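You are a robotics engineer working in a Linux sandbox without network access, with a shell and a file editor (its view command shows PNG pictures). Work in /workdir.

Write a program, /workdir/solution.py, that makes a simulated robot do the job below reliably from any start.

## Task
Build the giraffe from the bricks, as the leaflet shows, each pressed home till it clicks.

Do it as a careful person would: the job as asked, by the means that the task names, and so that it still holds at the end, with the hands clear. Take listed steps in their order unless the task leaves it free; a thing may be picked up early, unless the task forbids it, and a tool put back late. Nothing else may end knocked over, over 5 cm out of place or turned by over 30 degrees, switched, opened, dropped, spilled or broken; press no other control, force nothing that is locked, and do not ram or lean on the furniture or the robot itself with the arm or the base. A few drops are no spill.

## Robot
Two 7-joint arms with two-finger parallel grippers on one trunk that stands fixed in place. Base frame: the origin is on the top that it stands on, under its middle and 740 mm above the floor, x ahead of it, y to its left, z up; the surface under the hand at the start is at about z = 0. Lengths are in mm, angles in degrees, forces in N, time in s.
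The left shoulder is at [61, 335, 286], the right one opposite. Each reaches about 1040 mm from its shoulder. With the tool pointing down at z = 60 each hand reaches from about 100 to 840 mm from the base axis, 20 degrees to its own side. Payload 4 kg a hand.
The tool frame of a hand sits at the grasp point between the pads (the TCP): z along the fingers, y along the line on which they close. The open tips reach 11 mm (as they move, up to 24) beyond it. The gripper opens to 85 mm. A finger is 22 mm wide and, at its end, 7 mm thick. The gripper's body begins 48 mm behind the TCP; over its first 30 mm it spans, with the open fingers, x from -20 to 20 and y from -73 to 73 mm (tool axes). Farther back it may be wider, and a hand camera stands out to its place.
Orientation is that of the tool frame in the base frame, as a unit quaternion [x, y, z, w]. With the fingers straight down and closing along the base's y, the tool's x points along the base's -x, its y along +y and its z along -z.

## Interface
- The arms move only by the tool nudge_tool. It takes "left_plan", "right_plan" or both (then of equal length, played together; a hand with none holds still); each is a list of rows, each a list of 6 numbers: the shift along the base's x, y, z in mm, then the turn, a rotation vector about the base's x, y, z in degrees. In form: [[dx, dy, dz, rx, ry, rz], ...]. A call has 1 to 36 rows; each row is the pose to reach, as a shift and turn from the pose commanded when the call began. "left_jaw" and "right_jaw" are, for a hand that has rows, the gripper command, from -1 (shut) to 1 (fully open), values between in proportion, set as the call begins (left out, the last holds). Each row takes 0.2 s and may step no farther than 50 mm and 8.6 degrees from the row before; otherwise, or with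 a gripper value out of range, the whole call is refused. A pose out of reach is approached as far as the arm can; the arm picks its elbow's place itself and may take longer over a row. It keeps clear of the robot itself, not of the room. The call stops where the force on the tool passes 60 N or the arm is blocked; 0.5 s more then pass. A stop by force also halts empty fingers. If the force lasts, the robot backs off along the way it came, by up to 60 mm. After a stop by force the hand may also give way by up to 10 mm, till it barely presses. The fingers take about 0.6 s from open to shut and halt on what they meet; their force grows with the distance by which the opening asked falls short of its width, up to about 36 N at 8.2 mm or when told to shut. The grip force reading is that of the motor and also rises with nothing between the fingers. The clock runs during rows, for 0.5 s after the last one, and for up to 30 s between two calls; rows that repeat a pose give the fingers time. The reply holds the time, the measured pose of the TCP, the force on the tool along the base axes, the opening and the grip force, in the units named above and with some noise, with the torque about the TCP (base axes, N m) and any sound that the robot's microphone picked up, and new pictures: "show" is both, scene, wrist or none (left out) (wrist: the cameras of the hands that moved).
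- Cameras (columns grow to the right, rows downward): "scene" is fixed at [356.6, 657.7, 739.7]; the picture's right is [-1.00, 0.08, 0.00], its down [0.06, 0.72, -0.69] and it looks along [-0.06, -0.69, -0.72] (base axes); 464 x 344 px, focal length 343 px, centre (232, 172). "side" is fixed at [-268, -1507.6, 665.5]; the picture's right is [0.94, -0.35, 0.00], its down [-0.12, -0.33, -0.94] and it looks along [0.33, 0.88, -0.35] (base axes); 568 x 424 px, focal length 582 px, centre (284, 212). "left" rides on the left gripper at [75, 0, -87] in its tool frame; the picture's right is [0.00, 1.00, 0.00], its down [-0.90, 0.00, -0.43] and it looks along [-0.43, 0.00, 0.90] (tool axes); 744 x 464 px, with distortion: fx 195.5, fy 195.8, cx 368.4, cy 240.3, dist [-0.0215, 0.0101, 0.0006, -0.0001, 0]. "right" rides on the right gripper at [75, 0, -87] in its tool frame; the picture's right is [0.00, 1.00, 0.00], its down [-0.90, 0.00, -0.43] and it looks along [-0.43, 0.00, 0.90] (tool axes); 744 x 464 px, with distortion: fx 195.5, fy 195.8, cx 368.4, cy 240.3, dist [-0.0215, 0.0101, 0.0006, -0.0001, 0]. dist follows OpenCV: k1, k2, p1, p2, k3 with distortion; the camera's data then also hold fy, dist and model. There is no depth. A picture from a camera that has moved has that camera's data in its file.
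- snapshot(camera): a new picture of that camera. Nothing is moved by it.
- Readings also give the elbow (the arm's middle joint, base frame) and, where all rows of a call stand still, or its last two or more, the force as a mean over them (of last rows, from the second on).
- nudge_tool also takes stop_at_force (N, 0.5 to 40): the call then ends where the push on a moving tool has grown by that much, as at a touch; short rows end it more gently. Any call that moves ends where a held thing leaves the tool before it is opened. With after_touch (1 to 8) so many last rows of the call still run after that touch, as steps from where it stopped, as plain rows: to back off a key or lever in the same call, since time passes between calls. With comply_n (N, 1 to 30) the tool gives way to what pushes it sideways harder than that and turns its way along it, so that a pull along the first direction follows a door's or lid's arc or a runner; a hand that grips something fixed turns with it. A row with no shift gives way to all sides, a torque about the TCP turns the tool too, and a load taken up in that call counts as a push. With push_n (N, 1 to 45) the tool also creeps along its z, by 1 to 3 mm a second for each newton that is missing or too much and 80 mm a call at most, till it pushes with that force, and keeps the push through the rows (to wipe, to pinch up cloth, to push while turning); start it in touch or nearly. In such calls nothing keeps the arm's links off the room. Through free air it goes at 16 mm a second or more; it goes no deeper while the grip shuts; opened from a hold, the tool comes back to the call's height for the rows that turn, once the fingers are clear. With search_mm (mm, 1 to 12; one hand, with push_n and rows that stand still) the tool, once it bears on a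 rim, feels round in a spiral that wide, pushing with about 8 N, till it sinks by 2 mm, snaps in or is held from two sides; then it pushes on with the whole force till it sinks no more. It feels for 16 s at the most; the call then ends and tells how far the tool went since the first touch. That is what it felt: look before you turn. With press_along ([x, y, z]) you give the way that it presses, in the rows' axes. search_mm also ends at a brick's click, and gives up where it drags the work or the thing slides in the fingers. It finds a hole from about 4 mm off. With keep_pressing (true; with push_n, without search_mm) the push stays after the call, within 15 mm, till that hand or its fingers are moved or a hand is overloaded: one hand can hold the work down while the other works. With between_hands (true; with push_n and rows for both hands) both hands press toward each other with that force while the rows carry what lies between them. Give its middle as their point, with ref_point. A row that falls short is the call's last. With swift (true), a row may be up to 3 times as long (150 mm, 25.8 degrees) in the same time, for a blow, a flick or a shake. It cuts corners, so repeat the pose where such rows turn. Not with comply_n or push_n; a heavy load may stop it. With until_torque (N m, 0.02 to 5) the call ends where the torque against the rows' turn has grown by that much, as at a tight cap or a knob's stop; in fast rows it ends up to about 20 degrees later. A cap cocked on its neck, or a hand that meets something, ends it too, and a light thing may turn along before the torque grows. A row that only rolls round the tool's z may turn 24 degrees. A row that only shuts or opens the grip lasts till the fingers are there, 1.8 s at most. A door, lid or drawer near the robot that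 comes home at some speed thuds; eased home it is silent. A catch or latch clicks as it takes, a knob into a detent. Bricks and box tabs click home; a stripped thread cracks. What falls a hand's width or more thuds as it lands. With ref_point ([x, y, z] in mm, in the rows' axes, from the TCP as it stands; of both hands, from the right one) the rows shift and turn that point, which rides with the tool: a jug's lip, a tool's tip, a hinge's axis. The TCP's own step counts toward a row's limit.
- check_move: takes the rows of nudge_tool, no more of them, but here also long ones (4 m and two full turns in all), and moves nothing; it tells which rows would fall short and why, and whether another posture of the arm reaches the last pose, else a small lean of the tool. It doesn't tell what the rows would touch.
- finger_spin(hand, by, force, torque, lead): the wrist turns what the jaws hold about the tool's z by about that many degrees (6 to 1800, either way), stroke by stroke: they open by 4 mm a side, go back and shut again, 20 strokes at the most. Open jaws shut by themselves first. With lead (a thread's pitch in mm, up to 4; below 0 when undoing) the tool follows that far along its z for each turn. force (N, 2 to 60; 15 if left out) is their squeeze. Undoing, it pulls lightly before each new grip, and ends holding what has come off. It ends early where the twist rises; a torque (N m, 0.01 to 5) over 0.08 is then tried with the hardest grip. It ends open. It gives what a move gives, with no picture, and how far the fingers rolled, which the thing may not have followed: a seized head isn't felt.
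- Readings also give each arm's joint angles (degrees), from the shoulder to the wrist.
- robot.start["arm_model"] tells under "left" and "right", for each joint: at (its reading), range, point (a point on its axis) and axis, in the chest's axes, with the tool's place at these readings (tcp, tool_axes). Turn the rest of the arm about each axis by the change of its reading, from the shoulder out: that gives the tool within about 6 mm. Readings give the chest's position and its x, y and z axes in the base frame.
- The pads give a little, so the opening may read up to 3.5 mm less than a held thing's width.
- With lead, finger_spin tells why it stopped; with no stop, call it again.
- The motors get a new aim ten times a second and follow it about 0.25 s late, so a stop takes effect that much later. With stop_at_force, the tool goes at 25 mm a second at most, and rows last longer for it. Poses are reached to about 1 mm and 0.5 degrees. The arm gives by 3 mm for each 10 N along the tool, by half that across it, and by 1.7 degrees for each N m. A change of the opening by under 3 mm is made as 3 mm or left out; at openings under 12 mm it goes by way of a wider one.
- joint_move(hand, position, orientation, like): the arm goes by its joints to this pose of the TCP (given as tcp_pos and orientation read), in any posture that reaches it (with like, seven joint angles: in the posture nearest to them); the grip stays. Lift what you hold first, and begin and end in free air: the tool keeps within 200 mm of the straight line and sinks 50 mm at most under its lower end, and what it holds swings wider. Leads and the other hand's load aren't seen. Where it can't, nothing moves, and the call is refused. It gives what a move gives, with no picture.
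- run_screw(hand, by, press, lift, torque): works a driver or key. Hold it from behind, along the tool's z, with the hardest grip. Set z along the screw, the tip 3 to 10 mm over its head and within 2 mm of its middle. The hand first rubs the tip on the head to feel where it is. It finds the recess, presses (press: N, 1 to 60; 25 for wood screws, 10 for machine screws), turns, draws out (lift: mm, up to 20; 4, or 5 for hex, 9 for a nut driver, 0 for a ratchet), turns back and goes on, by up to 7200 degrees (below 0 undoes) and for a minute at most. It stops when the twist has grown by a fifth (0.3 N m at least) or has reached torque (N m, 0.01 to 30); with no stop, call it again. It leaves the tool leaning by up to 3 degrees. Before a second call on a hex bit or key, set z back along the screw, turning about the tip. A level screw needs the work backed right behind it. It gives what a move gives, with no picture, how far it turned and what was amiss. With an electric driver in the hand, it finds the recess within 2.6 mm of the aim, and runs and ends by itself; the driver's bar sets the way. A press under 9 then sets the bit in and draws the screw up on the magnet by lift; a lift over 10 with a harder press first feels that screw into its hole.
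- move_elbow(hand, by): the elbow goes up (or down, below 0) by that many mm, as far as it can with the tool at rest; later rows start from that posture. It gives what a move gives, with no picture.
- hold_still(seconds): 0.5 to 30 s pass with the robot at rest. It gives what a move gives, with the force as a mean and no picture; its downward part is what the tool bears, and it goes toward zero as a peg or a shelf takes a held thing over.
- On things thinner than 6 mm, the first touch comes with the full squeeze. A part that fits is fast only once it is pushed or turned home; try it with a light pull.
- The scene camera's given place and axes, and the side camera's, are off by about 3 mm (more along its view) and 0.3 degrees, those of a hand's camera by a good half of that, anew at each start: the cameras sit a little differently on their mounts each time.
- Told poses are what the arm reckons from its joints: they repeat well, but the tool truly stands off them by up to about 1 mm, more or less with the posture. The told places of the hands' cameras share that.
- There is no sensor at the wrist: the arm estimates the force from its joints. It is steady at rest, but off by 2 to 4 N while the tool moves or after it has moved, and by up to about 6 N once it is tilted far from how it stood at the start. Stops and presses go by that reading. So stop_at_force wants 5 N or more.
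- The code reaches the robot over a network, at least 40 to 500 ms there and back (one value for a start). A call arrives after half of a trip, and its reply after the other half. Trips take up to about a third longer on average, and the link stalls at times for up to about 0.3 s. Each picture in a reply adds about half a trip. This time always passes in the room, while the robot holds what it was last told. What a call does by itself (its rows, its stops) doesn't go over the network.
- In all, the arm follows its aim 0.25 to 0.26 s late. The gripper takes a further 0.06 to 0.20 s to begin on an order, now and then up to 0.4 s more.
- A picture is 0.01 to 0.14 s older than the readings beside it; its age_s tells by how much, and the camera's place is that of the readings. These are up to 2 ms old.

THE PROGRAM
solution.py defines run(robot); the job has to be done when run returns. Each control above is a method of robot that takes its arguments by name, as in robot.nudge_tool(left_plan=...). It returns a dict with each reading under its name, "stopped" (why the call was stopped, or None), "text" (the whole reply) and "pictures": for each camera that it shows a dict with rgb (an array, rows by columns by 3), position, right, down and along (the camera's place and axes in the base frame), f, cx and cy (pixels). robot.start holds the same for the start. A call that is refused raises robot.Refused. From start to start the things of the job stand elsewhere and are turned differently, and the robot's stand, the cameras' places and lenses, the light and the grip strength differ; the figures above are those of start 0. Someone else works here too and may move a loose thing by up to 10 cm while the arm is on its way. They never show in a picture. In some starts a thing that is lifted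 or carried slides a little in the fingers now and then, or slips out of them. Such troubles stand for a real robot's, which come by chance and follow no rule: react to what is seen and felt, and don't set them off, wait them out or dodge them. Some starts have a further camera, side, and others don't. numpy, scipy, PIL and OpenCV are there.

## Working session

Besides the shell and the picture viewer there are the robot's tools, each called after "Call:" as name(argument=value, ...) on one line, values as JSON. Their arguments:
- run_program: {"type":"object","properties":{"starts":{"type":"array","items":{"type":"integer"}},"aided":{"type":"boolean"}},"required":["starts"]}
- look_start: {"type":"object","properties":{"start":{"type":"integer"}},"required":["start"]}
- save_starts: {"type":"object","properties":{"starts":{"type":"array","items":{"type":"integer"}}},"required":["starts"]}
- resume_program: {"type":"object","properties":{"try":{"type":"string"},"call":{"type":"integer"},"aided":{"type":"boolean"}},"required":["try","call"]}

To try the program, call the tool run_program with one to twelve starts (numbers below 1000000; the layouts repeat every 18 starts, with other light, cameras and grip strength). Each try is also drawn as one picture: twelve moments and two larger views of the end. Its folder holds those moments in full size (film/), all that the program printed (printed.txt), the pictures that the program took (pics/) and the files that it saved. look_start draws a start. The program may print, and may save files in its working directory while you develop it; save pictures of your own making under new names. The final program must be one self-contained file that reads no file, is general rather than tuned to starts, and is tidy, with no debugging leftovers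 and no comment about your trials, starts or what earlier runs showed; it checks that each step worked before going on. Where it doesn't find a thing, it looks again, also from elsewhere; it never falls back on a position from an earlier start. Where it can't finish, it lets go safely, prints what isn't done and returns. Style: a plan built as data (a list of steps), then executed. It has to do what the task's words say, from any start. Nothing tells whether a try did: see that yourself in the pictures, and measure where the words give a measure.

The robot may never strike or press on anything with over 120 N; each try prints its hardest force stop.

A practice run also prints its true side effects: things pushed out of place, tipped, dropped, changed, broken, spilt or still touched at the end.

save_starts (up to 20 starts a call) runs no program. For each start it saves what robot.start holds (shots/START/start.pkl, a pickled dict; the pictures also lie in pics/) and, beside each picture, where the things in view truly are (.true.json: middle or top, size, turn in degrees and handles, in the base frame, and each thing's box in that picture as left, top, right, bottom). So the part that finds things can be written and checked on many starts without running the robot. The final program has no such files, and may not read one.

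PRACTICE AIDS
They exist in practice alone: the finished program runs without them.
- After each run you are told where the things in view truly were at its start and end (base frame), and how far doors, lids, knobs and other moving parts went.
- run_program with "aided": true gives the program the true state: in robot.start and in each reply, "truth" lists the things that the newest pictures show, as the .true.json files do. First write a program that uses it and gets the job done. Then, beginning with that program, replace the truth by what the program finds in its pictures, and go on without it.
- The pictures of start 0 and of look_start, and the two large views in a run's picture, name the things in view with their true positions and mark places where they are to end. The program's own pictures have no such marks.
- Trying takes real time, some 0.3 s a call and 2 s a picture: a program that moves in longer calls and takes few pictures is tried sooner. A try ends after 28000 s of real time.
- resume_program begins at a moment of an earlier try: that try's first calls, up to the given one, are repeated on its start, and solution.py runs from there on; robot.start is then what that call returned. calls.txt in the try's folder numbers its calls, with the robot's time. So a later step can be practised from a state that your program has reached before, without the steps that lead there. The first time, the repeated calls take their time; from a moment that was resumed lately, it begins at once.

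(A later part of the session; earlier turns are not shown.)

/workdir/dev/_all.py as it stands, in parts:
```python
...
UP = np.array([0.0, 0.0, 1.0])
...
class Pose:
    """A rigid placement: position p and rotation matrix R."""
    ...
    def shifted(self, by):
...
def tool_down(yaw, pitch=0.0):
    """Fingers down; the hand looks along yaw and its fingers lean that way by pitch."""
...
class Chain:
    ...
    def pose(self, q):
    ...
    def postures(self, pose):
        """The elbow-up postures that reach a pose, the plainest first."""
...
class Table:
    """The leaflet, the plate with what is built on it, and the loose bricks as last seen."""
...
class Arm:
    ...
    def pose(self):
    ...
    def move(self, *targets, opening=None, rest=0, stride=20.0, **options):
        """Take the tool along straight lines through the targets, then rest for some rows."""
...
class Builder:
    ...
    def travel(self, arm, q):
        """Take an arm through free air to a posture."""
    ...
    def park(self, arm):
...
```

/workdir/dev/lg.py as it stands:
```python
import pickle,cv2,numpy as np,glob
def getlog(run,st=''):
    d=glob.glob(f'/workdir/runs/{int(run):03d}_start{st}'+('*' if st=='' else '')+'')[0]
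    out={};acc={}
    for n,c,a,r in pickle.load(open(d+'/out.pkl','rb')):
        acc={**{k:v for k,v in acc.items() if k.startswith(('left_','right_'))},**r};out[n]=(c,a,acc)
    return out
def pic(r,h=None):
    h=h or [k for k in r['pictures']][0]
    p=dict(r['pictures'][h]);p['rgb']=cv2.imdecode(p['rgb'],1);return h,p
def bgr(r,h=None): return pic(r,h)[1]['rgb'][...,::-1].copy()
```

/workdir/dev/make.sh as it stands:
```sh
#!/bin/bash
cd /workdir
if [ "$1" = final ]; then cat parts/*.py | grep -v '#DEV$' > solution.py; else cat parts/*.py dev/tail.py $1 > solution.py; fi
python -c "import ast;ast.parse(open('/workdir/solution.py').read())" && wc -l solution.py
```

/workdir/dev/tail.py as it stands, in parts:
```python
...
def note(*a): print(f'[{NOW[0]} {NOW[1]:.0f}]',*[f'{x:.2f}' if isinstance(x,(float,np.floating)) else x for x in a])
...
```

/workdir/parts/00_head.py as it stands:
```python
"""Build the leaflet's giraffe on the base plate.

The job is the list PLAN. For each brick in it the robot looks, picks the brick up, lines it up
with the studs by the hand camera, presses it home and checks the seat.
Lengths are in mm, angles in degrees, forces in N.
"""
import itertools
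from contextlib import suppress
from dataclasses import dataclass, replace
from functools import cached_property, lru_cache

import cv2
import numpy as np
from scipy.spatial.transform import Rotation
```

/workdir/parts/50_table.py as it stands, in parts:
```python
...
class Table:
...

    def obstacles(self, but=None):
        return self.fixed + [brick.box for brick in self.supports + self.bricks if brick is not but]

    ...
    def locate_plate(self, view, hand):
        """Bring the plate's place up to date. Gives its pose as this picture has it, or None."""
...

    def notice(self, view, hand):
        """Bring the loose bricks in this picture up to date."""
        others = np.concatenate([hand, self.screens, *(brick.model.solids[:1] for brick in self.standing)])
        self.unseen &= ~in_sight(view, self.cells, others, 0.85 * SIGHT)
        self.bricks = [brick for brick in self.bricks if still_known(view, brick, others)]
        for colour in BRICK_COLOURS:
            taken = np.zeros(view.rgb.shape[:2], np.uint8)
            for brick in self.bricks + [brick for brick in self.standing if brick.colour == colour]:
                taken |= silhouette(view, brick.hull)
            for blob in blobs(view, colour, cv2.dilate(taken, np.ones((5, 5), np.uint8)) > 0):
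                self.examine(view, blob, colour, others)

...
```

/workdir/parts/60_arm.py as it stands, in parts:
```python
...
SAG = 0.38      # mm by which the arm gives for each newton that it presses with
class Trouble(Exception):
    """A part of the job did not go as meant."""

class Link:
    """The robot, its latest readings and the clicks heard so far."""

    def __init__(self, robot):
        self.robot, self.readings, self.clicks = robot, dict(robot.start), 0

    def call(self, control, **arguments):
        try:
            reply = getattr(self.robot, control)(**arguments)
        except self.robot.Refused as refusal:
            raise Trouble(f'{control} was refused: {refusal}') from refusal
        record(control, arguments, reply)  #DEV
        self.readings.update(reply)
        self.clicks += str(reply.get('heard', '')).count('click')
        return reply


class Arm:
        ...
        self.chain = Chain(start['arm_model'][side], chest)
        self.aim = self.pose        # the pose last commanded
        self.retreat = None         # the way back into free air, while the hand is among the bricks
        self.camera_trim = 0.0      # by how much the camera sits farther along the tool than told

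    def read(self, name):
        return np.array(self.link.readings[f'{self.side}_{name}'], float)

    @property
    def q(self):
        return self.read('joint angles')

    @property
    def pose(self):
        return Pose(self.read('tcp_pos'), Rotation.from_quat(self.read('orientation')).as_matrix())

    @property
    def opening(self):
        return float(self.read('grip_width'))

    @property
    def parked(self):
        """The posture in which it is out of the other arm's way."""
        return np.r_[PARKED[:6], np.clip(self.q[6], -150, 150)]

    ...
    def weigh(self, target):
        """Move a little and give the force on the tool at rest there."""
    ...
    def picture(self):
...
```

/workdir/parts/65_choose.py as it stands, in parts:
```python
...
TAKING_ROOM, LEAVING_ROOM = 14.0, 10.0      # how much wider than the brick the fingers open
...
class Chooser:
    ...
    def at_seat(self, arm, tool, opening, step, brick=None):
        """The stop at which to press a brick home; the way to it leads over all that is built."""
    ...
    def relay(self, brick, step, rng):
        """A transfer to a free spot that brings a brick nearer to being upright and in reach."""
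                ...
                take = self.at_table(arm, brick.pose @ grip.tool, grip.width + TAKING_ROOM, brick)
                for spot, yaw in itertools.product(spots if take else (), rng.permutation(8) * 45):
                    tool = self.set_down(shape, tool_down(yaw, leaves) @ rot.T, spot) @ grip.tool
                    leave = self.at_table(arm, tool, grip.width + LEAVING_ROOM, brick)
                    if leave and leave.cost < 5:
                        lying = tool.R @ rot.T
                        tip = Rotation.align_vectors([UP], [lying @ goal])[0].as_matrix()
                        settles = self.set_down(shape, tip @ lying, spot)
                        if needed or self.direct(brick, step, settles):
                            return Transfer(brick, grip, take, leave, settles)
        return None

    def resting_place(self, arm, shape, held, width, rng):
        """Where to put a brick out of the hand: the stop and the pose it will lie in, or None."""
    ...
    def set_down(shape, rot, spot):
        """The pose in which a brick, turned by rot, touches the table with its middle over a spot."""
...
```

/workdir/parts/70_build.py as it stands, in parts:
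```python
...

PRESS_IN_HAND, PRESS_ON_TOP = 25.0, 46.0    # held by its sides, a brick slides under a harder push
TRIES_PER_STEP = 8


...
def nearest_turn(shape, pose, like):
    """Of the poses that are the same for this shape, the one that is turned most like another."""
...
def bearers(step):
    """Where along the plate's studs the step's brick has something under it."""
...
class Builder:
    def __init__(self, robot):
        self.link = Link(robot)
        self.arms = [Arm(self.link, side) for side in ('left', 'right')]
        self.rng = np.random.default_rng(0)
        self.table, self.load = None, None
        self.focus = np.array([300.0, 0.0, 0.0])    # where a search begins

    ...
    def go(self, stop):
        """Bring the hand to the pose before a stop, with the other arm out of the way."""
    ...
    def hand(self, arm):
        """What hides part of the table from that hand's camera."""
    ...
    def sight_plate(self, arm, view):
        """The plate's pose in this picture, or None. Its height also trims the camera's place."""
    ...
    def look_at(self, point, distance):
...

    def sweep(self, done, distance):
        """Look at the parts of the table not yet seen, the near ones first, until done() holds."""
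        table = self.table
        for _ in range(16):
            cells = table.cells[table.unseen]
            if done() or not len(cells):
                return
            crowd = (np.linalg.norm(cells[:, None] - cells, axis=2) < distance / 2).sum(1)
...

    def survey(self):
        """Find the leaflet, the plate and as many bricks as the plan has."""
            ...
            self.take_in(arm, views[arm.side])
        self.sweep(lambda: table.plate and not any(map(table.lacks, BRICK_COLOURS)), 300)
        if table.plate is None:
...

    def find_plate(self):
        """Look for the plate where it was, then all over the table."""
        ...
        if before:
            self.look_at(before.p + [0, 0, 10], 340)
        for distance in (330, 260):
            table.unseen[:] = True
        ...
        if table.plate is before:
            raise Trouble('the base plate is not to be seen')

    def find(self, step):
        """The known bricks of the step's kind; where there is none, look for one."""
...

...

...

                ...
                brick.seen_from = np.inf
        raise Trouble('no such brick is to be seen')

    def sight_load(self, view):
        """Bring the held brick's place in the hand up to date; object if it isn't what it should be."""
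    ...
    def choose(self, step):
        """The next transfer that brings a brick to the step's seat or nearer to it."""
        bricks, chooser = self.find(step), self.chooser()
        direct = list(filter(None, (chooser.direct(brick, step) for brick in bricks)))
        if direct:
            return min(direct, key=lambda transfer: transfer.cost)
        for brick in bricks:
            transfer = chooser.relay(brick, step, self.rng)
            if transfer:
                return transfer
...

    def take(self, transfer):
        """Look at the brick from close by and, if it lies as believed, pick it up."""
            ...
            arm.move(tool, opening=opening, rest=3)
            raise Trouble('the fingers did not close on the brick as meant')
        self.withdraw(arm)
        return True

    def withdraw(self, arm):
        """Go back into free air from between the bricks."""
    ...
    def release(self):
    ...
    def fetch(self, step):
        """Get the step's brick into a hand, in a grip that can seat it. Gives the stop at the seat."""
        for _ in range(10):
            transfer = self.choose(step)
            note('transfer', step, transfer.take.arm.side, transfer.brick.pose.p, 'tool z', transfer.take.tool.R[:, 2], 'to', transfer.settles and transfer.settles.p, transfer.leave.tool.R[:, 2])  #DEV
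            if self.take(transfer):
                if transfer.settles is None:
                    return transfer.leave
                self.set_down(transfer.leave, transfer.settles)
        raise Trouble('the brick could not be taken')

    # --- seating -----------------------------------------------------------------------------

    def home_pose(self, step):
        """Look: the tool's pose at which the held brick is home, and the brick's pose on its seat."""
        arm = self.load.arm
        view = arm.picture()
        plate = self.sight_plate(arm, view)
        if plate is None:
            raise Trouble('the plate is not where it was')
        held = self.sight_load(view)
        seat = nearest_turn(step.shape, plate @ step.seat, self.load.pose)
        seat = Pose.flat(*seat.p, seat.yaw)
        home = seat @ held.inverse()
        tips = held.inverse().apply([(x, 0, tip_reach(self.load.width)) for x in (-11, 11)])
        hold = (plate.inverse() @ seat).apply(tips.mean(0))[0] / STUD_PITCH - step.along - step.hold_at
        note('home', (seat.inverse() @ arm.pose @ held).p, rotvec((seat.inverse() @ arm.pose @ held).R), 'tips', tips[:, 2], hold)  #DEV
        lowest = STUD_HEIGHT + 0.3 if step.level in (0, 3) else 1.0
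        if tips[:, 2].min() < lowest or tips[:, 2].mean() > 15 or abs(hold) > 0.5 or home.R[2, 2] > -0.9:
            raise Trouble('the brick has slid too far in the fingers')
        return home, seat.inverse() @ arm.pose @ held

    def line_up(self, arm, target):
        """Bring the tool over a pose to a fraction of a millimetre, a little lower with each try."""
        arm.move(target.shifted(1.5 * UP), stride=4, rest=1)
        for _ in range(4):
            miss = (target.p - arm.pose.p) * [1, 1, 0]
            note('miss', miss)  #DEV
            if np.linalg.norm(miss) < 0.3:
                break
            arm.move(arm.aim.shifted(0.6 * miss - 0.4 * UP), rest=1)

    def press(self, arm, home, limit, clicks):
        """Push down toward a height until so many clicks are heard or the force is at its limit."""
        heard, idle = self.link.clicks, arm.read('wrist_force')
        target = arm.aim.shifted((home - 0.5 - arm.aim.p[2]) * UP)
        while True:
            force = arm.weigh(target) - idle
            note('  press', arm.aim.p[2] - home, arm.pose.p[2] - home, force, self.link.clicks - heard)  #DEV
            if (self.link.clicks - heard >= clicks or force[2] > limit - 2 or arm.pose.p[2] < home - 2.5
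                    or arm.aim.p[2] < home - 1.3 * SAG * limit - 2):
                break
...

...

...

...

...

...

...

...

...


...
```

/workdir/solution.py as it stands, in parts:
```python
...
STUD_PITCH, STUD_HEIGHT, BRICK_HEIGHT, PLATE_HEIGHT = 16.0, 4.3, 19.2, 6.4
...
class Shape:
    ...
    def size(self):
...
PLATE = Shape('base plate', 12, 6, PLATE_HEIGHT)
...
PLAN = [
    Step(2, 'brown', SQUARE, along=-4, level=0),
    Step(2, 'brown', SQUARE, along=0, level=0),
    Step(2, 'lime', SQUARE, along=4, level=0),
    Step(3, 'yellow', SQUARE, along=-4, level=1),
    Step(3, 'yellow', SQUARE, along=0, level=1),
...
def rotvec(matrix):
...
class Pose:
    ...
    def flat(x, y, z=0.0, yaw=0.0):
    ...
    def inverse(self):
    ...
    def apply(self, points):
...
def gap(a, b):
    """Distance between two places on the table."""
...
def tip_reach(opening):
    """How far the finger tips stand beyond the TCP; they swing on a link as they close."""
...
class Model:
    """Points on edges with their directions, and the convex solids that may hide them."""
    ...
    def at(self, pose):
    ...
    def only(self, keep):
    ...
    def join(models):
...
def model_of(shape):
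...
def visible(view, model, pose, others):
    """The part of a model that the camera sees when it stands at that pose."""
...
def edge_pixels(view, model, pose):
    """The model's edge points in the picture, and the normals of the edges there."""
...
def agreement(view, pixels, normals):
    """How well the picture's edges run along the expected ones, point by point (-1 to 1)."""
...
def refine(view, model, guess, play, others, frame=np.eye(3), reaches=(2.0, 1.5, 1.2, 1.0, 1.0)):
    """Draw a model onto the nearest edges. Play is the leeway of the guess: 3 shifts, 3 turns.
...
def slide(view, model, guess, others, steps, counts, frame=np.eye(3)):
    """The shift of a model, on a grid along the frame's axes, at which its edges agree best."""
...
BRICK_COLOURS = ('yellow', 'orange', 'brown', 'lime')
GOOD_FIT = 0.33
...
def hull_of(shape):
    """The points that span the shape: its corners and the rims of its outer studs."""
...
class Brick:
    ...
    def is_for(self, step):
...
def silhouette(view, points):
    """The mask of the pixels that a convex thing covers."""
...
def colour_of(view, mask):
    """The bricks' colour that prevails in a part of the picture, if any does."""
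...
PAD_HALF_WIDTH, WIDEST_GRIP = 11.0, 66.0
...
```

```bash
cd /workdir/dev; python - <<'E'
from lg import *
np.set_printoptions(suppress=True,precision=2,linewidth=200)
L=getlog(9,0)
for a,b in ((136,176),(334,342),(387,396)):
  aim=None
  for n in range(a,b):
    c,args,r=L[n]
    if c!='nudge_tool': print(n,c);continue
    h='left' if 'left_plan' in args else 'right'
    p=np.array(r[h+'_tcp_pos']);row=np.array(args[h+'_plan'][-1])
    if aim is None: aim=np.array(L[n-1][2][h+'_tcp_pos'])
    aim=aim+row[:3]
    print(n,len(args[h+'_plan']),'row',row[:3],'aim',aim,'pose',p,'d',p-aim,'F',r[h+'_wrist_force'])
E
```

```text
136 snapshot
137 3 row [ 0.4   0.08 -4.44] aim [261.6   75.48  63.06] pose [261.1  75.4  63. ] d [-0.5  -0.08 -0.06] F [0.3, 0.5, 2.3]
138 2 row [ 0.32 -0.06 -0.4 ] aim [261.92  75.42  62.66] pose [262.1  75.3  63. ] d [ 0.18 -0.12  0.34] F [-0.3, 0.2, 2.0]
139 2 row [-0.28  0.01 -0.4 ] aim [261.63  75.43  62.26] pose [262.3  75.4  61.8] d [ 0.67 -0.03 -0.46] F [-0.2, 0.3, 1.7]
140 2 row [-0.4  -0.06 -0.4 ] aim [261.23  75.37  61.86] pose [261.1  75.4  61.9] d [-0.13  0.03  0.04] F [-0.1, 0.6, 0.0]
141 2 row [ 0.32 -0.06 -0.4 ] aim [261.55  75.32  61.46] pose [261.1  75.4  61.9] d [-0.45  0.08  0.44] F [0.0, 0.6, 0.0]
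142 8 row [ 0.   0.  -5.9] aim [261.55  75.32  55.56] pose [261.5  74.6  59.8] d [-0.05 -0.72  4.24] F [-1.8, 1.4, 12.2]
143 5 row [-0.14  0.08 -2.5 ] aim [261.4   75.4   53.06] pose [261.6  74.4  59.7] d [ 0.2  -1.    6.64] F [-2.4, 0.3, 19.4]
144 5 row [-0.27 -0.02 -2.44] aim [261.13  75.37  50.62] pose [261.7  74.2  59.6] d [ 0.57 -1.17  8.98] F [-2.7, 3.4, 24.7]
145 3 row [ 0.54 -1.    9.82] aim [261.67  74.37  60.44] pose [261.8  74.2  60.3] d [ 0.13 -0.17 -0.14] F [0.9, 0.0, -0.3]
146 snapshot
147 3 row [0. 0. 4.] aim [261.67  74.37  64.44] pose [261.6  74.3  64.2] d [-0.07 -0.07 -0.24] F [-0.2, 0.9, 0.8]
148 snapshot
149 2 row [-0.12  1.13 -1.38] aim [261.55  75.5   63.07] pose [261.5  75.5  63. ] d [-0.05 -0.   -0.07] F [0.1, -0.1, 0.7]
150 10 row [ 0.   0.  -7.5] aim [261.55  75.5   55.57] pose [261.9  75.   59.4] d [ 0.35 -0.5   3.83] F [-2.8, 2.3, 12.9]
151 5 row [-0.29  0.24 -2.5 ] aim [261.26  75.74  53.07] pose [261.8  75.   59.4] d [ 0.54 -0.74  6.33] F [-2.6, 2.5, 20.0]
152 5 row [-0.2   0.16 -2.5 ] aim [261.06  75.9   50.57] pose [261.8  75.   59.3] d [ 0.74 -0.9   8.73] F [-2.7, 2.7, 25.8]
153 3 row [ 0.71 -0.73  9.59] aim [261.77  75.17  60.16] pose [261.8  74.9  59.4] d [ 0.03 -0.27 -0.76] F [-1.0, 0.6, 1.7]
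154 snapshot
155 3 row [0. 0. 4.] aim [261.77  75.17  64.16] pose [261.8  75.1  64.2] d [ 0.03 -0.07  0.04] F [1.2, -0.1, -0.9]
156 snapshot
157 2 row [-0.85  0.23 -0.88] aim [260.92  75.4   63.28] pose [260.7  75.3  63.1] d [-0.22 -0.1  -0.18] F [-0.7, 0.0, 0.2]
158 10 row [ 0.   0.  -7.5] aim [260.92  75.4   55.78] pose [261.2  74.7  59.4] d [ 0.28 -0.7   3.62] F [0.4, 1.2, 10.8]
159 5 row [ 0.12  0.13 -2.5 ] aim [261.04  75.53  53.28] pose [261.3  74.7  59.4] d [ 0.26 -0.83  6.12] F [-2.2, -0.2, 16.8]
160 5 row [-0.06  0.03 -2.5 ] aim [260.98  75.56  50.78] pose [261.4  74.6  59.4] d [ 0.42 -0.96  8.62] F [-3.0, 1.9, 25.2]
161 3 row [ 0.4  -0.79  9.46] aim [261.37  74.77  60.24] pose [261.2  74.6  60.5] d [-0.17 -0.17  0.26] F [-0.1, 0.2, 0.2]
162 snapshot
163 3 row [0. 0. 4.] aim [261.37  74.77  64.24] pose [261.2  74.7  64. ] d [-0.17 -0.07 -0.24] F [-1.2, 1.1, 0.1]
164 snapshot
165 2 row [ 0.04 -0.36 -1.12] aim [261.42  74.41  63.12] pose [261.2  73.8  62.9] d [-0.22 -0.61 -0.22] F [-1.4, 0.4, -0.2]
166 2 row [ 0.15  0.27 -0.4 ] aim [261.57  74.68  62.72] pose [261.4  74.6  62.9] d [-0.17 -0.08  0.18] F [-0.3, -1.0, -0.5]
167 2 row [ 0.03 -0.21 -0.4 ] aim [261.59  74.47  62.32] pose [261.2  74.7  61.9] d [-0.39  0.23 -0.42] F [-0.3, 0.2, 0.8]
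168 2 row [ 0.15 -0.27 -0.4 ] aim [261.74  74.19  61.92] pose [261.2  73.7  61.9] d [-0.54 -0.49 -0.02] F [0.5, 0.3, 0.5]
169 2 row [ 0.15  0.33 -0.4 ] aim [261.89  74.52  61.52] pose [261.2  73.7  62. ] d [-0.69 -0.82  0.48] F [0.5, 0.3, 0.5]
170 8 row [ 0.   0.  -5.9] aim [261.89  74.52  55.62] pose [261.7  73.8  59.5] d [-0.19 -0.72  3.88] F [-1.6, 2.3, 11.3]
171 5 row [-0.21  0.19 -2.5 ] aim [261.68  74.71  53.12] pose [261.7  73.9  59.5] d [ 0.02 -0.81  6.38] F [-2.9, 1.6, 16.1]
172 5 row [-0.33  0.13 -2.5 ] aim [261.34  74.85  50.62] pose [261.7  73.9  59.5] d [ 0.36 -0.95  8.88] F [-1.9, 3.1, 23.9]
173 3 row [ 0.33 -0.78  9.69] aim [261.67  74.07  60.32] pose [261.7  73.5  60.4] d [ 0.03 -0.57  0.08] F [0.1, -0.3, -0.2]
174 snapshot
175 4 row [0. 0. 4.] aim [261.67  74.07  64.32] pose [261.4  73.9  64.6] d [-0.27 -0.17  0.28] F [-0.4, 0.3, 0.2]
334 snapshot
335 3 row [-0.11 -0.15 -4.15] aim [258.99  10.05 121.25] pose [259.5  10.8 120.7] d [ 0.51  0.75 -0.55] F [1.0, 0.2, 0.5]
336 2 row [-0.27 -0.27 -0.4 ] aim [258.72   9.78 120.85] pose [259.6  10.7 120.9] d [0.88 0.92 0.05] F [0.9, 0.1, 0.5]
337 2 row [-0.33 -0.21 -0.4 ] aim [258.38   9.57 120.45] pose [258.2   9.5 120.7] d [-0.18 -0.07  0.25] F [1.0, 1.5, -0.1]
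338 2 row [ 0.51  0.51 -0.4 ] aim [258.89  10.09 120.05] pose [259.3  10.5 119.5] d [ 0.41  0.41 -0.55] F [0.4, 0.2, 0.0]
339 9 row [ 0.   0.  -6.3] aim [258.89  10.09 113.75] pose [259.2  10.3 116.6] d [0.31 0.21 2.85] F [-0.8, 1.7, 7.8]
340 5 row [-0.12  0.14 -2.5 ] aim [258.78  10.23 111.25] pose [259.3  10.2 115.8] d [ 0.52 -0.03  4.55] F [-1.5, 2.6, 11.7]
341 5 row [-0.18  0.24 -2.5 ] aim [258.6   10.47 108.75] pose [259.4  10.2 113.7] d [ 0.8  -0.27  4.95] F [0.1, 3.0, 13.0]
387 snapshot
388 2 row [-0.15  0.07 -3.93] aim [264.35   9.67 160.87] pose [264.2   9.6 161.1] d [-0.15 -0.07  0.23] F [1.0, -0.1, 0.0]
389 2 row [ 0.43  0.25 -0.4 ] aim [264.79   9.93 160.47] pose [264.4   9.6 161.2] d [-0.39 -0.33  0.73] F [1.1, 0.0, 0.0]
390 2 row [ 0.32  0.25 -0.4 ] aim [265.1   10.18 160.07] pose [265.6  10.7 160.1] d [0.5  0.52 0.03] F [1.7, -0.1, 0.2]
391 2 row [-0.41 -0.41 -0.4 ] aim [264.7    9.77 159.67] pose [264.4   9.5 160. ] d [-0.3  -0.27  0.33] F [0.5, 0.3, 0.5]
392 2 row [ 0.32  0.31 -0.4 ] aim [265.01  10.09 159.27] pose [265.6  10.7 159.9] d [0.59 0.61 0.63] F [-0.2, -1.2, 0.5]
393 8 row [ 0.   0.  -5.9] aim [265.01  10.09 153.37] pose [265.4  10.2 156.8] d [0.39 0.11 3.43] F [-0.1, 1.6, 7.7]
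394 5 row [ 0.02  0.28 -2.5 ] aim [265.03  10.37 150.87] pose [265.4  10.2 156.3] d [ 0.37 -0.17  5.43] F [-0.7, 2.2, 11.8]
395 5 row [-0.05  0.35 -2.5 ] aim [264.98  10.71 148.37] pose [265.6  10.3 153.9] d [ 0.62 -0.41  5.53] F [-1.2, 0.5, 13.2]
```

```bash
cd /workdir; cat > dev/x_line.py <<'E'

def _run(robot):
    b=Builder(robot);rng=np.random.default_rng(1)
    b.table=Table(None,[a.chain.foot for a in b.arms])
    arm=b.arms[0]
    b.park(b.arms[1])
    for base in (Pose(np.array([260,40,110.]),tool_down(-90)),Pose(np.array([300,-120,160.]),tool_down(10))):
        b.travel(arm,arm.chain.postures(base)[0]);arm.move(base,rest=1)
        for name in ('plain','side','circle','ydrop','wait'):
            res=[]
            for k in range(7):
                t=base.shifted(np.r_[rng.uniform(-1.2,1.2,2),0])
                arm.move(base.shifted(5*UP),rest=1)
                aim=t;row=[]
                for it in range(3):
                    if name=='plain': arm.move(aim.shifted(-0.4*it*UP),stride=4,rest=1)
                    if name=='side': arm.move(aim.shifted(np.array([2.5,2.5,2.5])),aim.shifted(np.array([2.5,2.5,2.5])),aim,stride=1.5,rest=1)
                    if name=='circle': arm.move(*[aim.shifted(r*np.array([np.cos(a),np.sin(a),0])) for r,a in zip(np.linspace(2,0,9),np.arange(9)*1.9)],stride=10,rest=1)
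                    if name=='ydrop': arm.move(aim.shifted(3*UP),aim.shifted(3*UP),aim,stride=1,rest=1)
                    if name=='wait': arm.move(aim,stride=4,rest=8)
                    miss=(t.p-arm.pose.p)*[1,1,0];row.append(np.linalg.norm(miss))
                    aim=aim.shifted(miss*(0.6 if name in('plain','wait') else 0.8))
                p0=arm.pose.p;arm.move(arm.aim.shifted(-2*UP),stride=1,rest=0)
                row+=[np.linalg.norm((t.p-arm.pose.p)[:2]),np.linalg.norm((p0-arm.pose.p)[:2])]
                res.append(row)
            print(name,'rms',np.sqrt((np.array(res)**2).mean(0)),'max',np.max(res,0))
E
dev/make.sh dev/x_line.py
```

```text
1904 solution.py
```

Call:
run_program(starts=[0], aided=true)

```text
start 0: the program ran to its end; ended at 693 s after 356 calls; force stops 0; side effects: none; picture: runs/010_start0/film.png
truly, at the start (base frame, mm): green base plate middle [260.0, 13.0, 5.0], turned 87.0 degrees; brown two-by-two brick middle [369.0, 5.0, 12.0], turned -170.0 degrees; brown two-by-two brick middle [410.0, 87.0, 12.0], turned 101.0 degrees; light green two-by-two brick middle [425.0, 339.0, 12.0], turned -22.0 degrees; yellow two-by-two brick middle [421.0, -106.0, 12.0], turned -155.0 degrees; yellow two-by-two brick middle [256.0, 255.0, 12.0], turned -152.0 degrees; light green two-by-two sloped brick middle [366.0, -262.0, 12.0], turned 142.0 degrees; yellow two-by-six brick middle [133.0, 110.0, 12.0], turned 30.0 degrees; yellow two-by-two sloped brick middle [268.0, -125.0, 12.0], turned -74.0 degrees; orange two-by-two brick middle [259.0, -215.0, 12.0], turned 76.0 degrees; yellow two-by-two brick middle [404.0, 261.0, 12.0], turned -3.0 degrees; orange two-by-two brick middle [101.0, -57.0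, 12.0], turned 17.0 degrees; yellow two-by-two brick middle [325.0, -324.0, 12.0], turned -80.0 degrees; orange two-by-two brick middle [350.0, 110.0, 12.0], turned -73.0 degrees; yellow two-by-four brick middle [218.0, -393.0, 12.0], turned -42.0 degrees; brown two-by-two sloped brick middle [459.0, 190.0, 12.0], turned 172.0 degrees
truly, at the end (base frame, mm): green base plate middle [260.0, 13.0, 5.0], turned 87.0 degrees; brown two-by-two brick middle [369.0, 5.0, 12.0], turned -170.0 degrees; brown two-by-two brick middle [410.0, 87.0, 12.0], turned 101.0 degrees; light green two-by-two brick middle [425.0, 339.0, 12.0], turned -22.0 degrees; yellow two-by-two brick middle [421.0, -106.0, 12.0], turned -155.0 degrees; yellow two-by-two brick middle [256.0, 255.0, 12.0], turned -152.0 degrees; light green two-by-two sloped brick middle [366.0, -262.0, 12.0], turned 142.0 degrees; yellow two-by-six brick middle [133.0, 110.0, 12.0], turned 30.0 degrees; yellow two-by-two sloped brick middle [268.0, -125.0, 12.0], turned -74.0 degrees; orange two-by-two brick middle [259.0, -215.0, 12.0], turned 76.0 degrees; yellow two-by-two brick middle [404.0, 261.0, 12.0], turned -3.0 degrees; orange two-by-two brick middle [101.0, -57.0, 12.0], turned 17.0 degrees; yellow two-by-two brick middle [325.0, -324.0, 12.0], turned -80.0 degrees; orange two-by-two brick middle [350.0, 110.0, 12.0], turned -73.0 degrees; yellow two-by-four brick middle [218.0, -393.0, 12.0], turned -42.0 degrees; brown two-by-two sloped brick middle [459.0, 190.0, 12.0], turned 172.0 degrees
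```

```bash
cd /workdir; cut -c1-200 runs/010_start0/printed.txt
```

```text
plain rms [0.39 0.42 0.48 0.42 0.66] max [0.65 0.78 0.78 0.79 0.98]
side rms [0.54 0.48 0.34 0.38 0.49] max [0.74 0.79 0.45 0.63 1.04]
circle rms [0.36 0.47 0.66 0.6  0.63] max [0.65 0.71 0.91 1.   0.94]
ydrop rms [0.33 0.32 0.32 0.35 0.42] max [0.46 0.59 0.65 0.56 0.76]
wait rms [0.44 0.41 0.51 0.49 0.62] max [0.65 0.65 0.86 0.63 0.95]
plain rms [0.55 0.5  0.37 0.32 0.42] max [0.79 0.89 0.53 0.57 0.76]
side rms [0.43 0.38 0.35 0.36 0.27] max [0.62 0.61 0.53 0.53 0.36]
circle rms [0.43 0.54 0.72 0.64 0.45] max [0.62 0.91 1.11 0.92 0.7 ]
ydrop rms [0.38 0.47 0.3  0.41 0.24] max [0.5  0.95 0.45 0.71 0.41]
wait rms [0.63 0.4  0.63 0.59 0.69] max [1.06 0.55 1.03 0.96 1.2 ]
[356 693] cpu 1.77
                                                                                                                                                                                                        
```

```bash
cd /workdir; cp -r parts parts_v1; python - <<'E'
s=open('parts/70_build.py').read()
i=s.index('    # --- seating ---')
s=s[:i]+'''    # --- seating -----------------------------------------------------------------------------

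    def home_pose(self, step, view, plate):
        """The tool's pose at which the held brick is home, as this picture has it."""
        if plate is None:
            raise Trouble('the plate is not where it was')
        held = self.sight_load(view)
        seat = nearest_turn(step.shape, plate @ step.seat, self.load.pose)
        seat = Pose.flat(*seat.p, seat.yaw)
        home = seat @ held.inverse()
        tips = held.inverse().apply([(x, 0, tip_reach(self.load.width)) for x in (-11, 11)])
        hold = (plate.inverse() @ seat).apply(tips.mean(0))[0] / STUD_PITCH - step.along - step.hold_at
        note('home', (seat.inverse() @ self.load.arm.pose @ held).p, rotvec((seat.inverse() @ self.load.arm.pose @ held).R), 'tips', tips[:, 2], hold, 'dz', (self.load.arm.pose @ held).p[2] - self.load.pose.p[2], plate.p[2])  #DEV
        lowest = STUD_HEIGHT + 0.3 if step.level in (0, 3) else 1.0
        if tips[:, 2].min() < lowest or tips[:, 2].mean() > 15 or abs(hold) > 0.5 or home.R[2, 2] > -0.9:
            raise Trouble('the brick has slid too far in the fingers')
        return home

    def approach(self, step, stop):
        """Bring the held brick to just over its seat, following the plate if that has moved."""
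        arm = stop.arm
        for _ in range(4):
            self.go(stop)
            view = arm.picture()
            plate = self.sight_plate(arm, view)
            home = self.home_pose(step, view, plate)
            stop = self.chooser().at_seat(arm, home, self.load.width + LEAVING_ROOM, step)
            if stop is None:
                raise Trouble('the seat is out of reach in this grip')
            if gap(home.p, arm.pose.p) < 14:
                break
        else:
            raise Trouble('the hand does not get over the seat')
        if self.table.seat_shows(view, plate, step, self.hand(arm)) < BARE_SEAT:
            raise Trouble('the seat is not bare')
        aside = sum(2.0 * np.sign(step.along - other.along) * self.table.plate.R[:, 0]
                    for other in self.table.built
                    if other.level == step.level and abs(step.along - other.along) == 2)
        arm.retreat = stop.before
        arm.move(stop.before.shifted(aside), home.shifted(aside + 28 * UP))
        arm.move(home.shifted(aside + 15 * UP), home.shifted(aside / 4 + 12 * UP), stride=7, rest=1)

    def wiggle(self, arm, home, radius):
        """Set the brick lightly on the studs and slide it round there, so that it drops between them."""
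        touch = home.shifted(1.8 * UP)
        arm.move(home.shifted(9 * UP), touch, stride=1.0)
        shares = np.linspace(0, 1, int(14 * radius))[1:]
        angles = self.rng.uniform(0, 2 * np.pi) + 2 * np.pi * (0.6 + radius) * shares
        spiral = radius * np.sqrt(shares)[:, None] * np.c_[np.cos(angles), np.sin(angles), 0 * angles]
        note('  touch', arm.pose.p - home.p, arm.read('wrist_force'))  #DEV
        arm.move(*map(touch.shifted, spiral), touch)
        note('  wiggled', arm.pose.p - home.p, arm.read('wrist_force'))  #DEV

    def press(self, arm, home, limit, idle):
        """Push down toward a height until it clicks or the force is at its limit; then ease off."""
        heard, force = self.link.clicks, np.zeros(3)
        target = arm.aim.shifted((home - 3 - arm.aim.p[2]) * UP)
        with suppress(Trouble):
            while True:
                force = arm.weigh(target) - idle
                note('  press', arm.aim.p[2] - home, arm.pose.p[2] - home, force, self.link.clicks - heard)  #DEV
                if (self.link.clicks > heard or force[2] > limit - 2 or arm.pose.p[2] < home - 2.5
                        or arm.aim.p[2] < home - 1.3 * SAG * limit - 2):
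                    break
                deeper = np.clip(SAG * (limit - force[2]), 1, limit / 9)
                target = arm.aim.shifted(0.1 * force * [1, 1, 0] - deeper * UP)
        arm.move(Pose(arm.pose.p + 0.03 * force[2] * UP, arm.aim.R), stride=6, rest=1)

    def try_lift(self, arm):
        """Lift the held brick a little. Gives the picture from there, or None if the plate came too."""
        start = arm.aim
        arm.move(start.shifted(TRIAL_LIFT * UP), stride=3, rest=1)
        view = arm.picture()
        rests, risen = (slide(view, self.table.build, self.table.plate.shifted(height * UP), self.hand(arm),
                              (0.8, 0.8, 1), (5, 5, 2))[1] for height in (0, TRIAL_LIFT))
        note('lift', rests, risen)  #DEV
        if rests > max(risen, 0.25):
            return view
        arm.move(start, stride=2, rest=1)
        return None

    def press_in(self, step):
        """Work the held brick onto its studs, until it clicks or at least clings to them."""
        arm, heard = self.load.arm, self.link.clicks
        view = arm.picture()
        for radius in WIGGLES:
            home = self.home_pose(step, view, self.table.locate_plate(view, self.hand(arm)))
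            if gap(home.p, arm.pose.p) > 5:
                raise Trouble('the plate or the brick has moved')
            home = home.shifted(TEST_OFFSET())  #DEV
            idle = arm.read('wrist_force')
            self.wiggle(arm, home, radius)
            self.press(arm, home.p[2], PRESS_IN_HAND, idle)
            if self.link.clicks > heard:
                return
            if not self.load.there:
                raise Trouble('the brick has left the fingers')
            view = self.try_lift(arm)
            if view is None:
                return
        raise Trouble('the brick does not find its studs')

    def press_on_top(self, arm, step):
        """Push a brick with the shut fingers, over each thing that bears it. Gives how proud it stands."""
        plate, proud = self.table.plate, []
        arm.move(arm.aim, opening=0, rest=3)
        for along in bearers(step):
            top = plate.apply([along * STUD_PITCH, 0, step.seat.p[2] + BRICK_HEIGHT + STUD_HEIGHT])
            top -= 6 * step.shape.sloped * (plate @ step.seat).R[:, 0]
            rot = arm.aim.R
            home = Pose(top - tip_reach(0) * rot[:, 2] + PAD_HALF_WIDTH * abs(rot[2, 0]) * UP, rot)
            arm.retreat = Pose(np.r_[home.p[:2], max(arm.aim.p[2], home.p[2] + 12)], rot)
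            arm.move(arm.retreat, home.shifted(7 * UP), rest=1)
            self.press(arm, home.p[2], PRESS_ON_TOP, arm.read('wrist_force'))
            proud.append(arm.pose.p[2] - home.p[2])
            self.withdraw(arm)
        arm.move(arm.aim.shifted(10 * UP), opening=46, rest=3)
        return max(proud)

    def build(self, step):
        """Fetch the step's brick and seat it; finish from above what the grip could not press."""
        stop = self.fetch(step)
        arm, heard = self.load.arm, self.link.clicks
        if stop:
            self.approach(step, stop)
            self.press_in(step)
        clicked = self.link.clicks > heard
        if clicked:
            self.table.built.append(step)
        self.release()
        view = arm.picture()
        plate = self.sight_plate(arm, view)
        if not plate or self.table.brick_shows(view, plate, step, self.hand(arm)) < GOOD_FIT:
            raise Trouble('the brick is not seen on its seat')
        if not clicked or len(bearers(step)) > 1:
            proud = self.press_on_top(arm, step)
            if not clicked:
                if self.link.clicks == heard and proud > 1.8:
                    raise Trouble('the brick did not go home')
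                self.table.built.append(step)

    # --- when something goes wrong -----------------------------------------------------------

    def recover(self):
        """Get the hands into free air and empty, and look at the plate afresh."""
        if self.load:
            self.load.arm.move(self.load.arm.aim, opening=0, rest=3)
            if not self.load.there:
                self.focus, self.load = self.load.arm.pose.p * [1, 1, 0], None
        for arm in self.arms:
            self.withdraw(arm)
        self.table.unseen[:] = True
        if self.load:
            load = self.load
            found = self.chooser().resting_place(load.arm, load.brick.shape, load.held, load.width, self.rng)
            if found is None:
                raise Trouble('there is no place to set the brick down')
            self.set_down(*found)
        self.find_plate()

    def carry_out(self, plan):
        """Do the steps in their order, taking up the work again after each mishap."""
        mishaps, troubled = Counter(), False
        while True:
            step = next((step for step in plan if step not in self.table.built), None)
            try:
                if troubled:
                    self.recover()
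                    troubled = False
                elif step:
                    self.build(step)
                else:
                    return
            except Trouble as trouble:
                print(f'{step or "at the end"}: {trouble}')
                mishaps[step], troubled = mishaps[step] + 1, True
                if mishaps[step] >= TRIES_PER_STEP or isinstance(trouble, DeadEnd):
                    return

    def finish(self):
        """Leave nothing in the hands and take both arms clear."""
        with suppress(Trouble):
            if self.load:
                self.recover()
        for arm in sorted(self.arms, key=lambda one: -one.pose.p[2]):
            with suppress(Trouble):
                self.withdraw(arm)
                self.park(arm)


def run(robot):
    builder = Builder(robot)
    try:
        builder.survey()
        builder.carry_out(PLAN)
    except Trouble as trouble:
        print(trouble)
    builder.finish()
    left = [step for step in PLAN if step not in builder.table.built]
    print('\\n'.join(f'Not done: {step}' for step in left) or 'The giraffe is built.')
'''
s=s.replace('''PRESS_IN_HAND, PRESS_ON_TOP = 25.0, 46.0    # held by its sides, a brick slides under a harder push
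TRIES_PER_STEP = 8
''','''PRESS_IN_HAND, PRESS_ON_TOP = 23.0, 46.0    # held by its sides, a brick slides under a harder push
WIGGLES = (1.2, 1.6, 1.2, 2.2, 1.6)         # how far it is slid round on the studs, try by try
TRIAL_LIFT = 7.0
BARE_SEAT = 0.22
TRIES_PER_STEP = 8
''')
s=s.replace("""    def sweep(self, done, distance):""","""    def sweep(self, done, distance, looks=16):""").replace("for _ in range(16):\n            cells","for _ in range(looks):\n            cells")
s=s.replace("""any(map(table.lacks, BRICK_COLOURS)), 300)""","""any(map(table.lacks, BRICK_COLOURS)), 300, looks=3)""")
s=s.replace("""            self.look_at(before.p + [0, 0, 10], 340)
""","""            self.look_at(before.p + [0, 0, 10], 230 + table.height)
""")
s=s.replace("raise Trouble('the base plate is not to be seen')","raise DeadEnd('the base plate is not to be seen')")
s=s.replace("raise Trouble('no such brick is to be seen')","raise DeadEnd('no such brick is to be seen')")
s=s.replace('''        """The next transfer that brings a brick to the step's seat or nearer to it."""
        bricks, chooser = self.find(step), self.chooser()
        direct = list(filter(None, (chooser.direct(brick, step) for brick in bricks)))
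        if direct:
            return min(direct, key=lambda transfer: transfer.cost)
        for brick in bricks:
            transfer = chooser.relay(brick, step, self.rng)
''','''        """The next transfer that clears the plate, or brings a brick to the step's seat or nearer."""
        bricks = self.find(step)
        bricks = [brick for brick in self.table.bricks
                  if brick.score > GOOD_FIT and self.table.on_plate(brick)][:1] or bricks
        chooser = self.chooser()
        direct = list(filter(None, (chooser.direct(brick, step) for brick in bricks if brick.is_for(step))))
        if direct:
            return min(direct, key=lambda transfer: transfer.cost)
        for brick in bricks:
            transfer = chooser.relay(brick, step if brick.is_for(step) else None, self.rng)
''')
s=s.replace("""            raise Trouble('the fingers did not close on the brick as meant')
        self.withdraw(arm)
        return True
""","""            raise Trouble('the fingers did not close on the brick as meant')
        return True
""")
s=s.replace('''        """Get the step's brick into a hand, in a grip that can seat it. Gives the stop at the seat."""
''','''        """Get the step's brick into a hand, in a grip that can seat it.

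        Gives the stop at the seat, or None for a brick that clings to the plate already.
        """
''')
s=s.replace("""            if self.take(transfer):
                if transfer.settles is None:
                    return transfer.leave
                self.set_down(transfer.leave, transfer.settles)
""","""            if not self.take(transfer):
                continue
            arm, brick = self.load.arm, self.load.brick
            if brick.upright and self.table.on_plate(brick) and not self.try_lift(arm):
                return None
            self.withdraw(arm)
            if transfer.settles is None:
                return transfer.leave
            self.set_down(transfer.leave, transfer.settles)
""")
s=s.replace("""        self.table, self.load = None, None
""","""        self.table, self.load = Table(None, [arm.chain.foot for arm in self.arms]), None
""")
open('parts/70_build.py','w').write(s)

s=open('parts/65_choose.py').read()
s=s.replace("if needed or self.direct(brick, step, settles):","if needed or step is None or self.direct(brick, step, settles):")
open('parts/65_choose.py','w').write(s)

s=open('parts/60_arm.py').read()
s=s.replace('''class Link:''','''class DeadEnd(Trouble):
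    """Trying again would not help."""


class Link:''')
open('parts/60_arm.py','w').write(s)

s=open('parts/00_head.py').read()
s=s.replace("import itertools\n","import itertools\nfrom collections import Counter\n")
open('parts/00_head.py','w').write(s)

s=open('parts/50_table.py').read()
s=s.replace('''    def obstacles(self, but=None):''','''    @property
    def height(self):
        return max([step.level + 1 for step in self.built] + [0]) * BRICK_HEIGHT

    def on_plate(self, brick):
        """Whether a loose brick lies on the plate or on what is built."""
        return bool((np.abs(self.plate.inverse().apply(brick.middle)[:2]) < PLATE.size[:2] / 2 + 4).all())

    def obstacles(self, but=None):''')
s=s.replace('''    def notice(self, view, hand):''','''    def seat_shows(self, view, plate, step, hand):
        """How well the picture shows the studs that the step's brick is to cover."""
        others = [other for other in self.built if other.level <= step.level and other != step]
        build = Model.join([model_of(PLATE)] + [model_of(other.shape).at(other.seat) for other in others])
        local = step.seat.inverse().apply(build.points)
        under = (np.abs(local[:, :2]) < step.shape.size[:2] / 2 - 1).all(1) & (np.abs(local[:, 2] - 4) < 1)
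        seen = visible(view, build.only(under), plate, hand)
        score = agreement(view, *edge_pixels(view, seen, plate)).mean() if len(seen.points) > 20 else 1.0
        note('seat', len(seen.points), float(score))  #DEV
        return score

    def brick_shows(self, view, plate, step, hand):
        """How well the picture shows the step's brick on its seat."""
        solids = [model_of(other.shape).at(plate @ other.seat).solids for other in self.built if other != step]
        others, model, seat = np.concatenate([hand, *solids]), model_of(step.shape), plate @ step.seat
        pose, _ = slide(view, model, seat.shifted(2 * UP), others, (0, 0, 0.5), (0, 0, 8))
        pose, score = refine(view, model, pose, (0.4, 0.4, 2, 0.3, 0.3, 0.5), others)
        note('placed', (seat.inverse() @ pose).p, score, colour_of(view, silhouette(view, pose.apply(hull_of(step.shape)))))  #DEV
        return score

    def notice(self, view, hand):''')
open('parts/50_table.py','w').write(s)
s=open('dev/tail.py').read()
s=s.replace("LOG=[];","TEST_OFFSET=lambda:np.zeros(3)\nLOG=[];")
open('dev/tail.py','w').write(s)
E
cat > dev/x_off.py <<'E'

_r=np.random.default_rng(5)
def TEST_OFFSET():
    a=_r.uniform(0,6.28);o=1.1*np.array([np.cos(a),np.sin(a),0]);note('offset',o);return o
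E
dev/make.sh dev/x_off.py; python -m pyflakes solution.py 2>&1 | head
```

```text
1944 solution.py
python3.13: No module named pyflakes
```

Call:
run_program(starts=[1], aided=true)

```text
start 1: the program ran to its end; ended at 1036 s after 485 calls; force stops 0; side effects: none; picture: runs/011_start1/film.png
truly, at the start (base frame, mm): green base plate middle [222.0, 6.0, 5.0], turned 82.0 degrees; brown two-by-two brick middle [364.0, 58.0, 12.0], turned -131.0 degrees; brown two-by-two brick middle [286.0, 394.0, 12.0], turned 66.0 degrees; light green two-by-two brick middle [368.0, 279.0, 12.0], turned -18.0 degrees; yellow two-by-two brick middle [95.0, 67.0, 12.0], turned 134.0 degrees; yellow two-by-two brick middle [434.0, 328.0, 12.0], turned 132.0 degrees; light green two-by-two sloped brick middle [239.0, -323.0, 12.0], turned -57.0 degrees; yellow two-by-six brick middle [235.0, 293.0, 12.0], turned 130.0 degrees; yellow two-by-two sloped brick middle [386.0, -157.0, 12.0], turned 2.0 degrees; orange two-by-two brick middle [324.0, -220.0, 12.0], turned 20.0 degrees; yellow two-by-two brick middle [496.0, 135.0, 12.0], turned 150.0 degrees; orange two-by-two brick middle [385.0, -30.0, 12.0], turned 17.0 degrees; yellow two-by-two brick middle [94.0, -137.0, 12.0], turned 7.0 degrees; orange two-by-two brick middle [27.0, 237.0, 12.0], turned 140.0 degrees; yellow two-by-four brick middle [456.0, -59.0, 12.0], turned 64.0 degrees; brown two-by-two sloped brick middle [263.0, 208.0, 12.0], turned 109.0 degrees
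truly, at the end (base frame, mm): green base plate middle [228.0, 6.0, 5.0], turned 83.0 degrees; brown two-by-two brick middle [228.0, 6.0, 18.0], turned -97.0 degrees; brown two-by-two brick middle [220.0, -57.0, 18.0], turned 173.0 degrees; light green two-by-two brick middle [235.0, 70.0, 18.0], turned -7.0 degrees; yellow two-by-two brick middle [228.0, 7.0, 114.0], turned 173.0 degrees; yellow two-by-two brick middle [228.0, 7.0, 76.0], turned 83.0 degrees; light green two-by-two sloped brick middle [235.0, 70.0, 37.0], turned 83.0 degrees; yellow two-by-six brick middle [224.0, -25.0, 57.0], turned 83.0 degrees; yellow two-by-two sloped brick middle [220.0, -57.0, 76.0], turned -97.0 degrees; orange two-by-two brick middle [224.0, -25.0, 76.0], turned 83.0 degrees; yellow two-by-two brick middle [220.0, -57.0, 37.0], turned 83.0 degrees; orange two-by-two brick middle [228.0, 7.0, 95.0], turned -7.0 degrees; yellow two-by-two brick middle [228.0, 6.0, 37.0], turned -7.0 degrees; orange two-by-two brick middle [228.0, 7.0, 133.0], turned 83.0 degrees; yellow two-by-four brick middle [230.0, 23.0, 153.0], turned 83.0 degrees; brown two-by-two sloped brick middle [228.0, 7.0, 172.0], turned 83.0 degrees
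```

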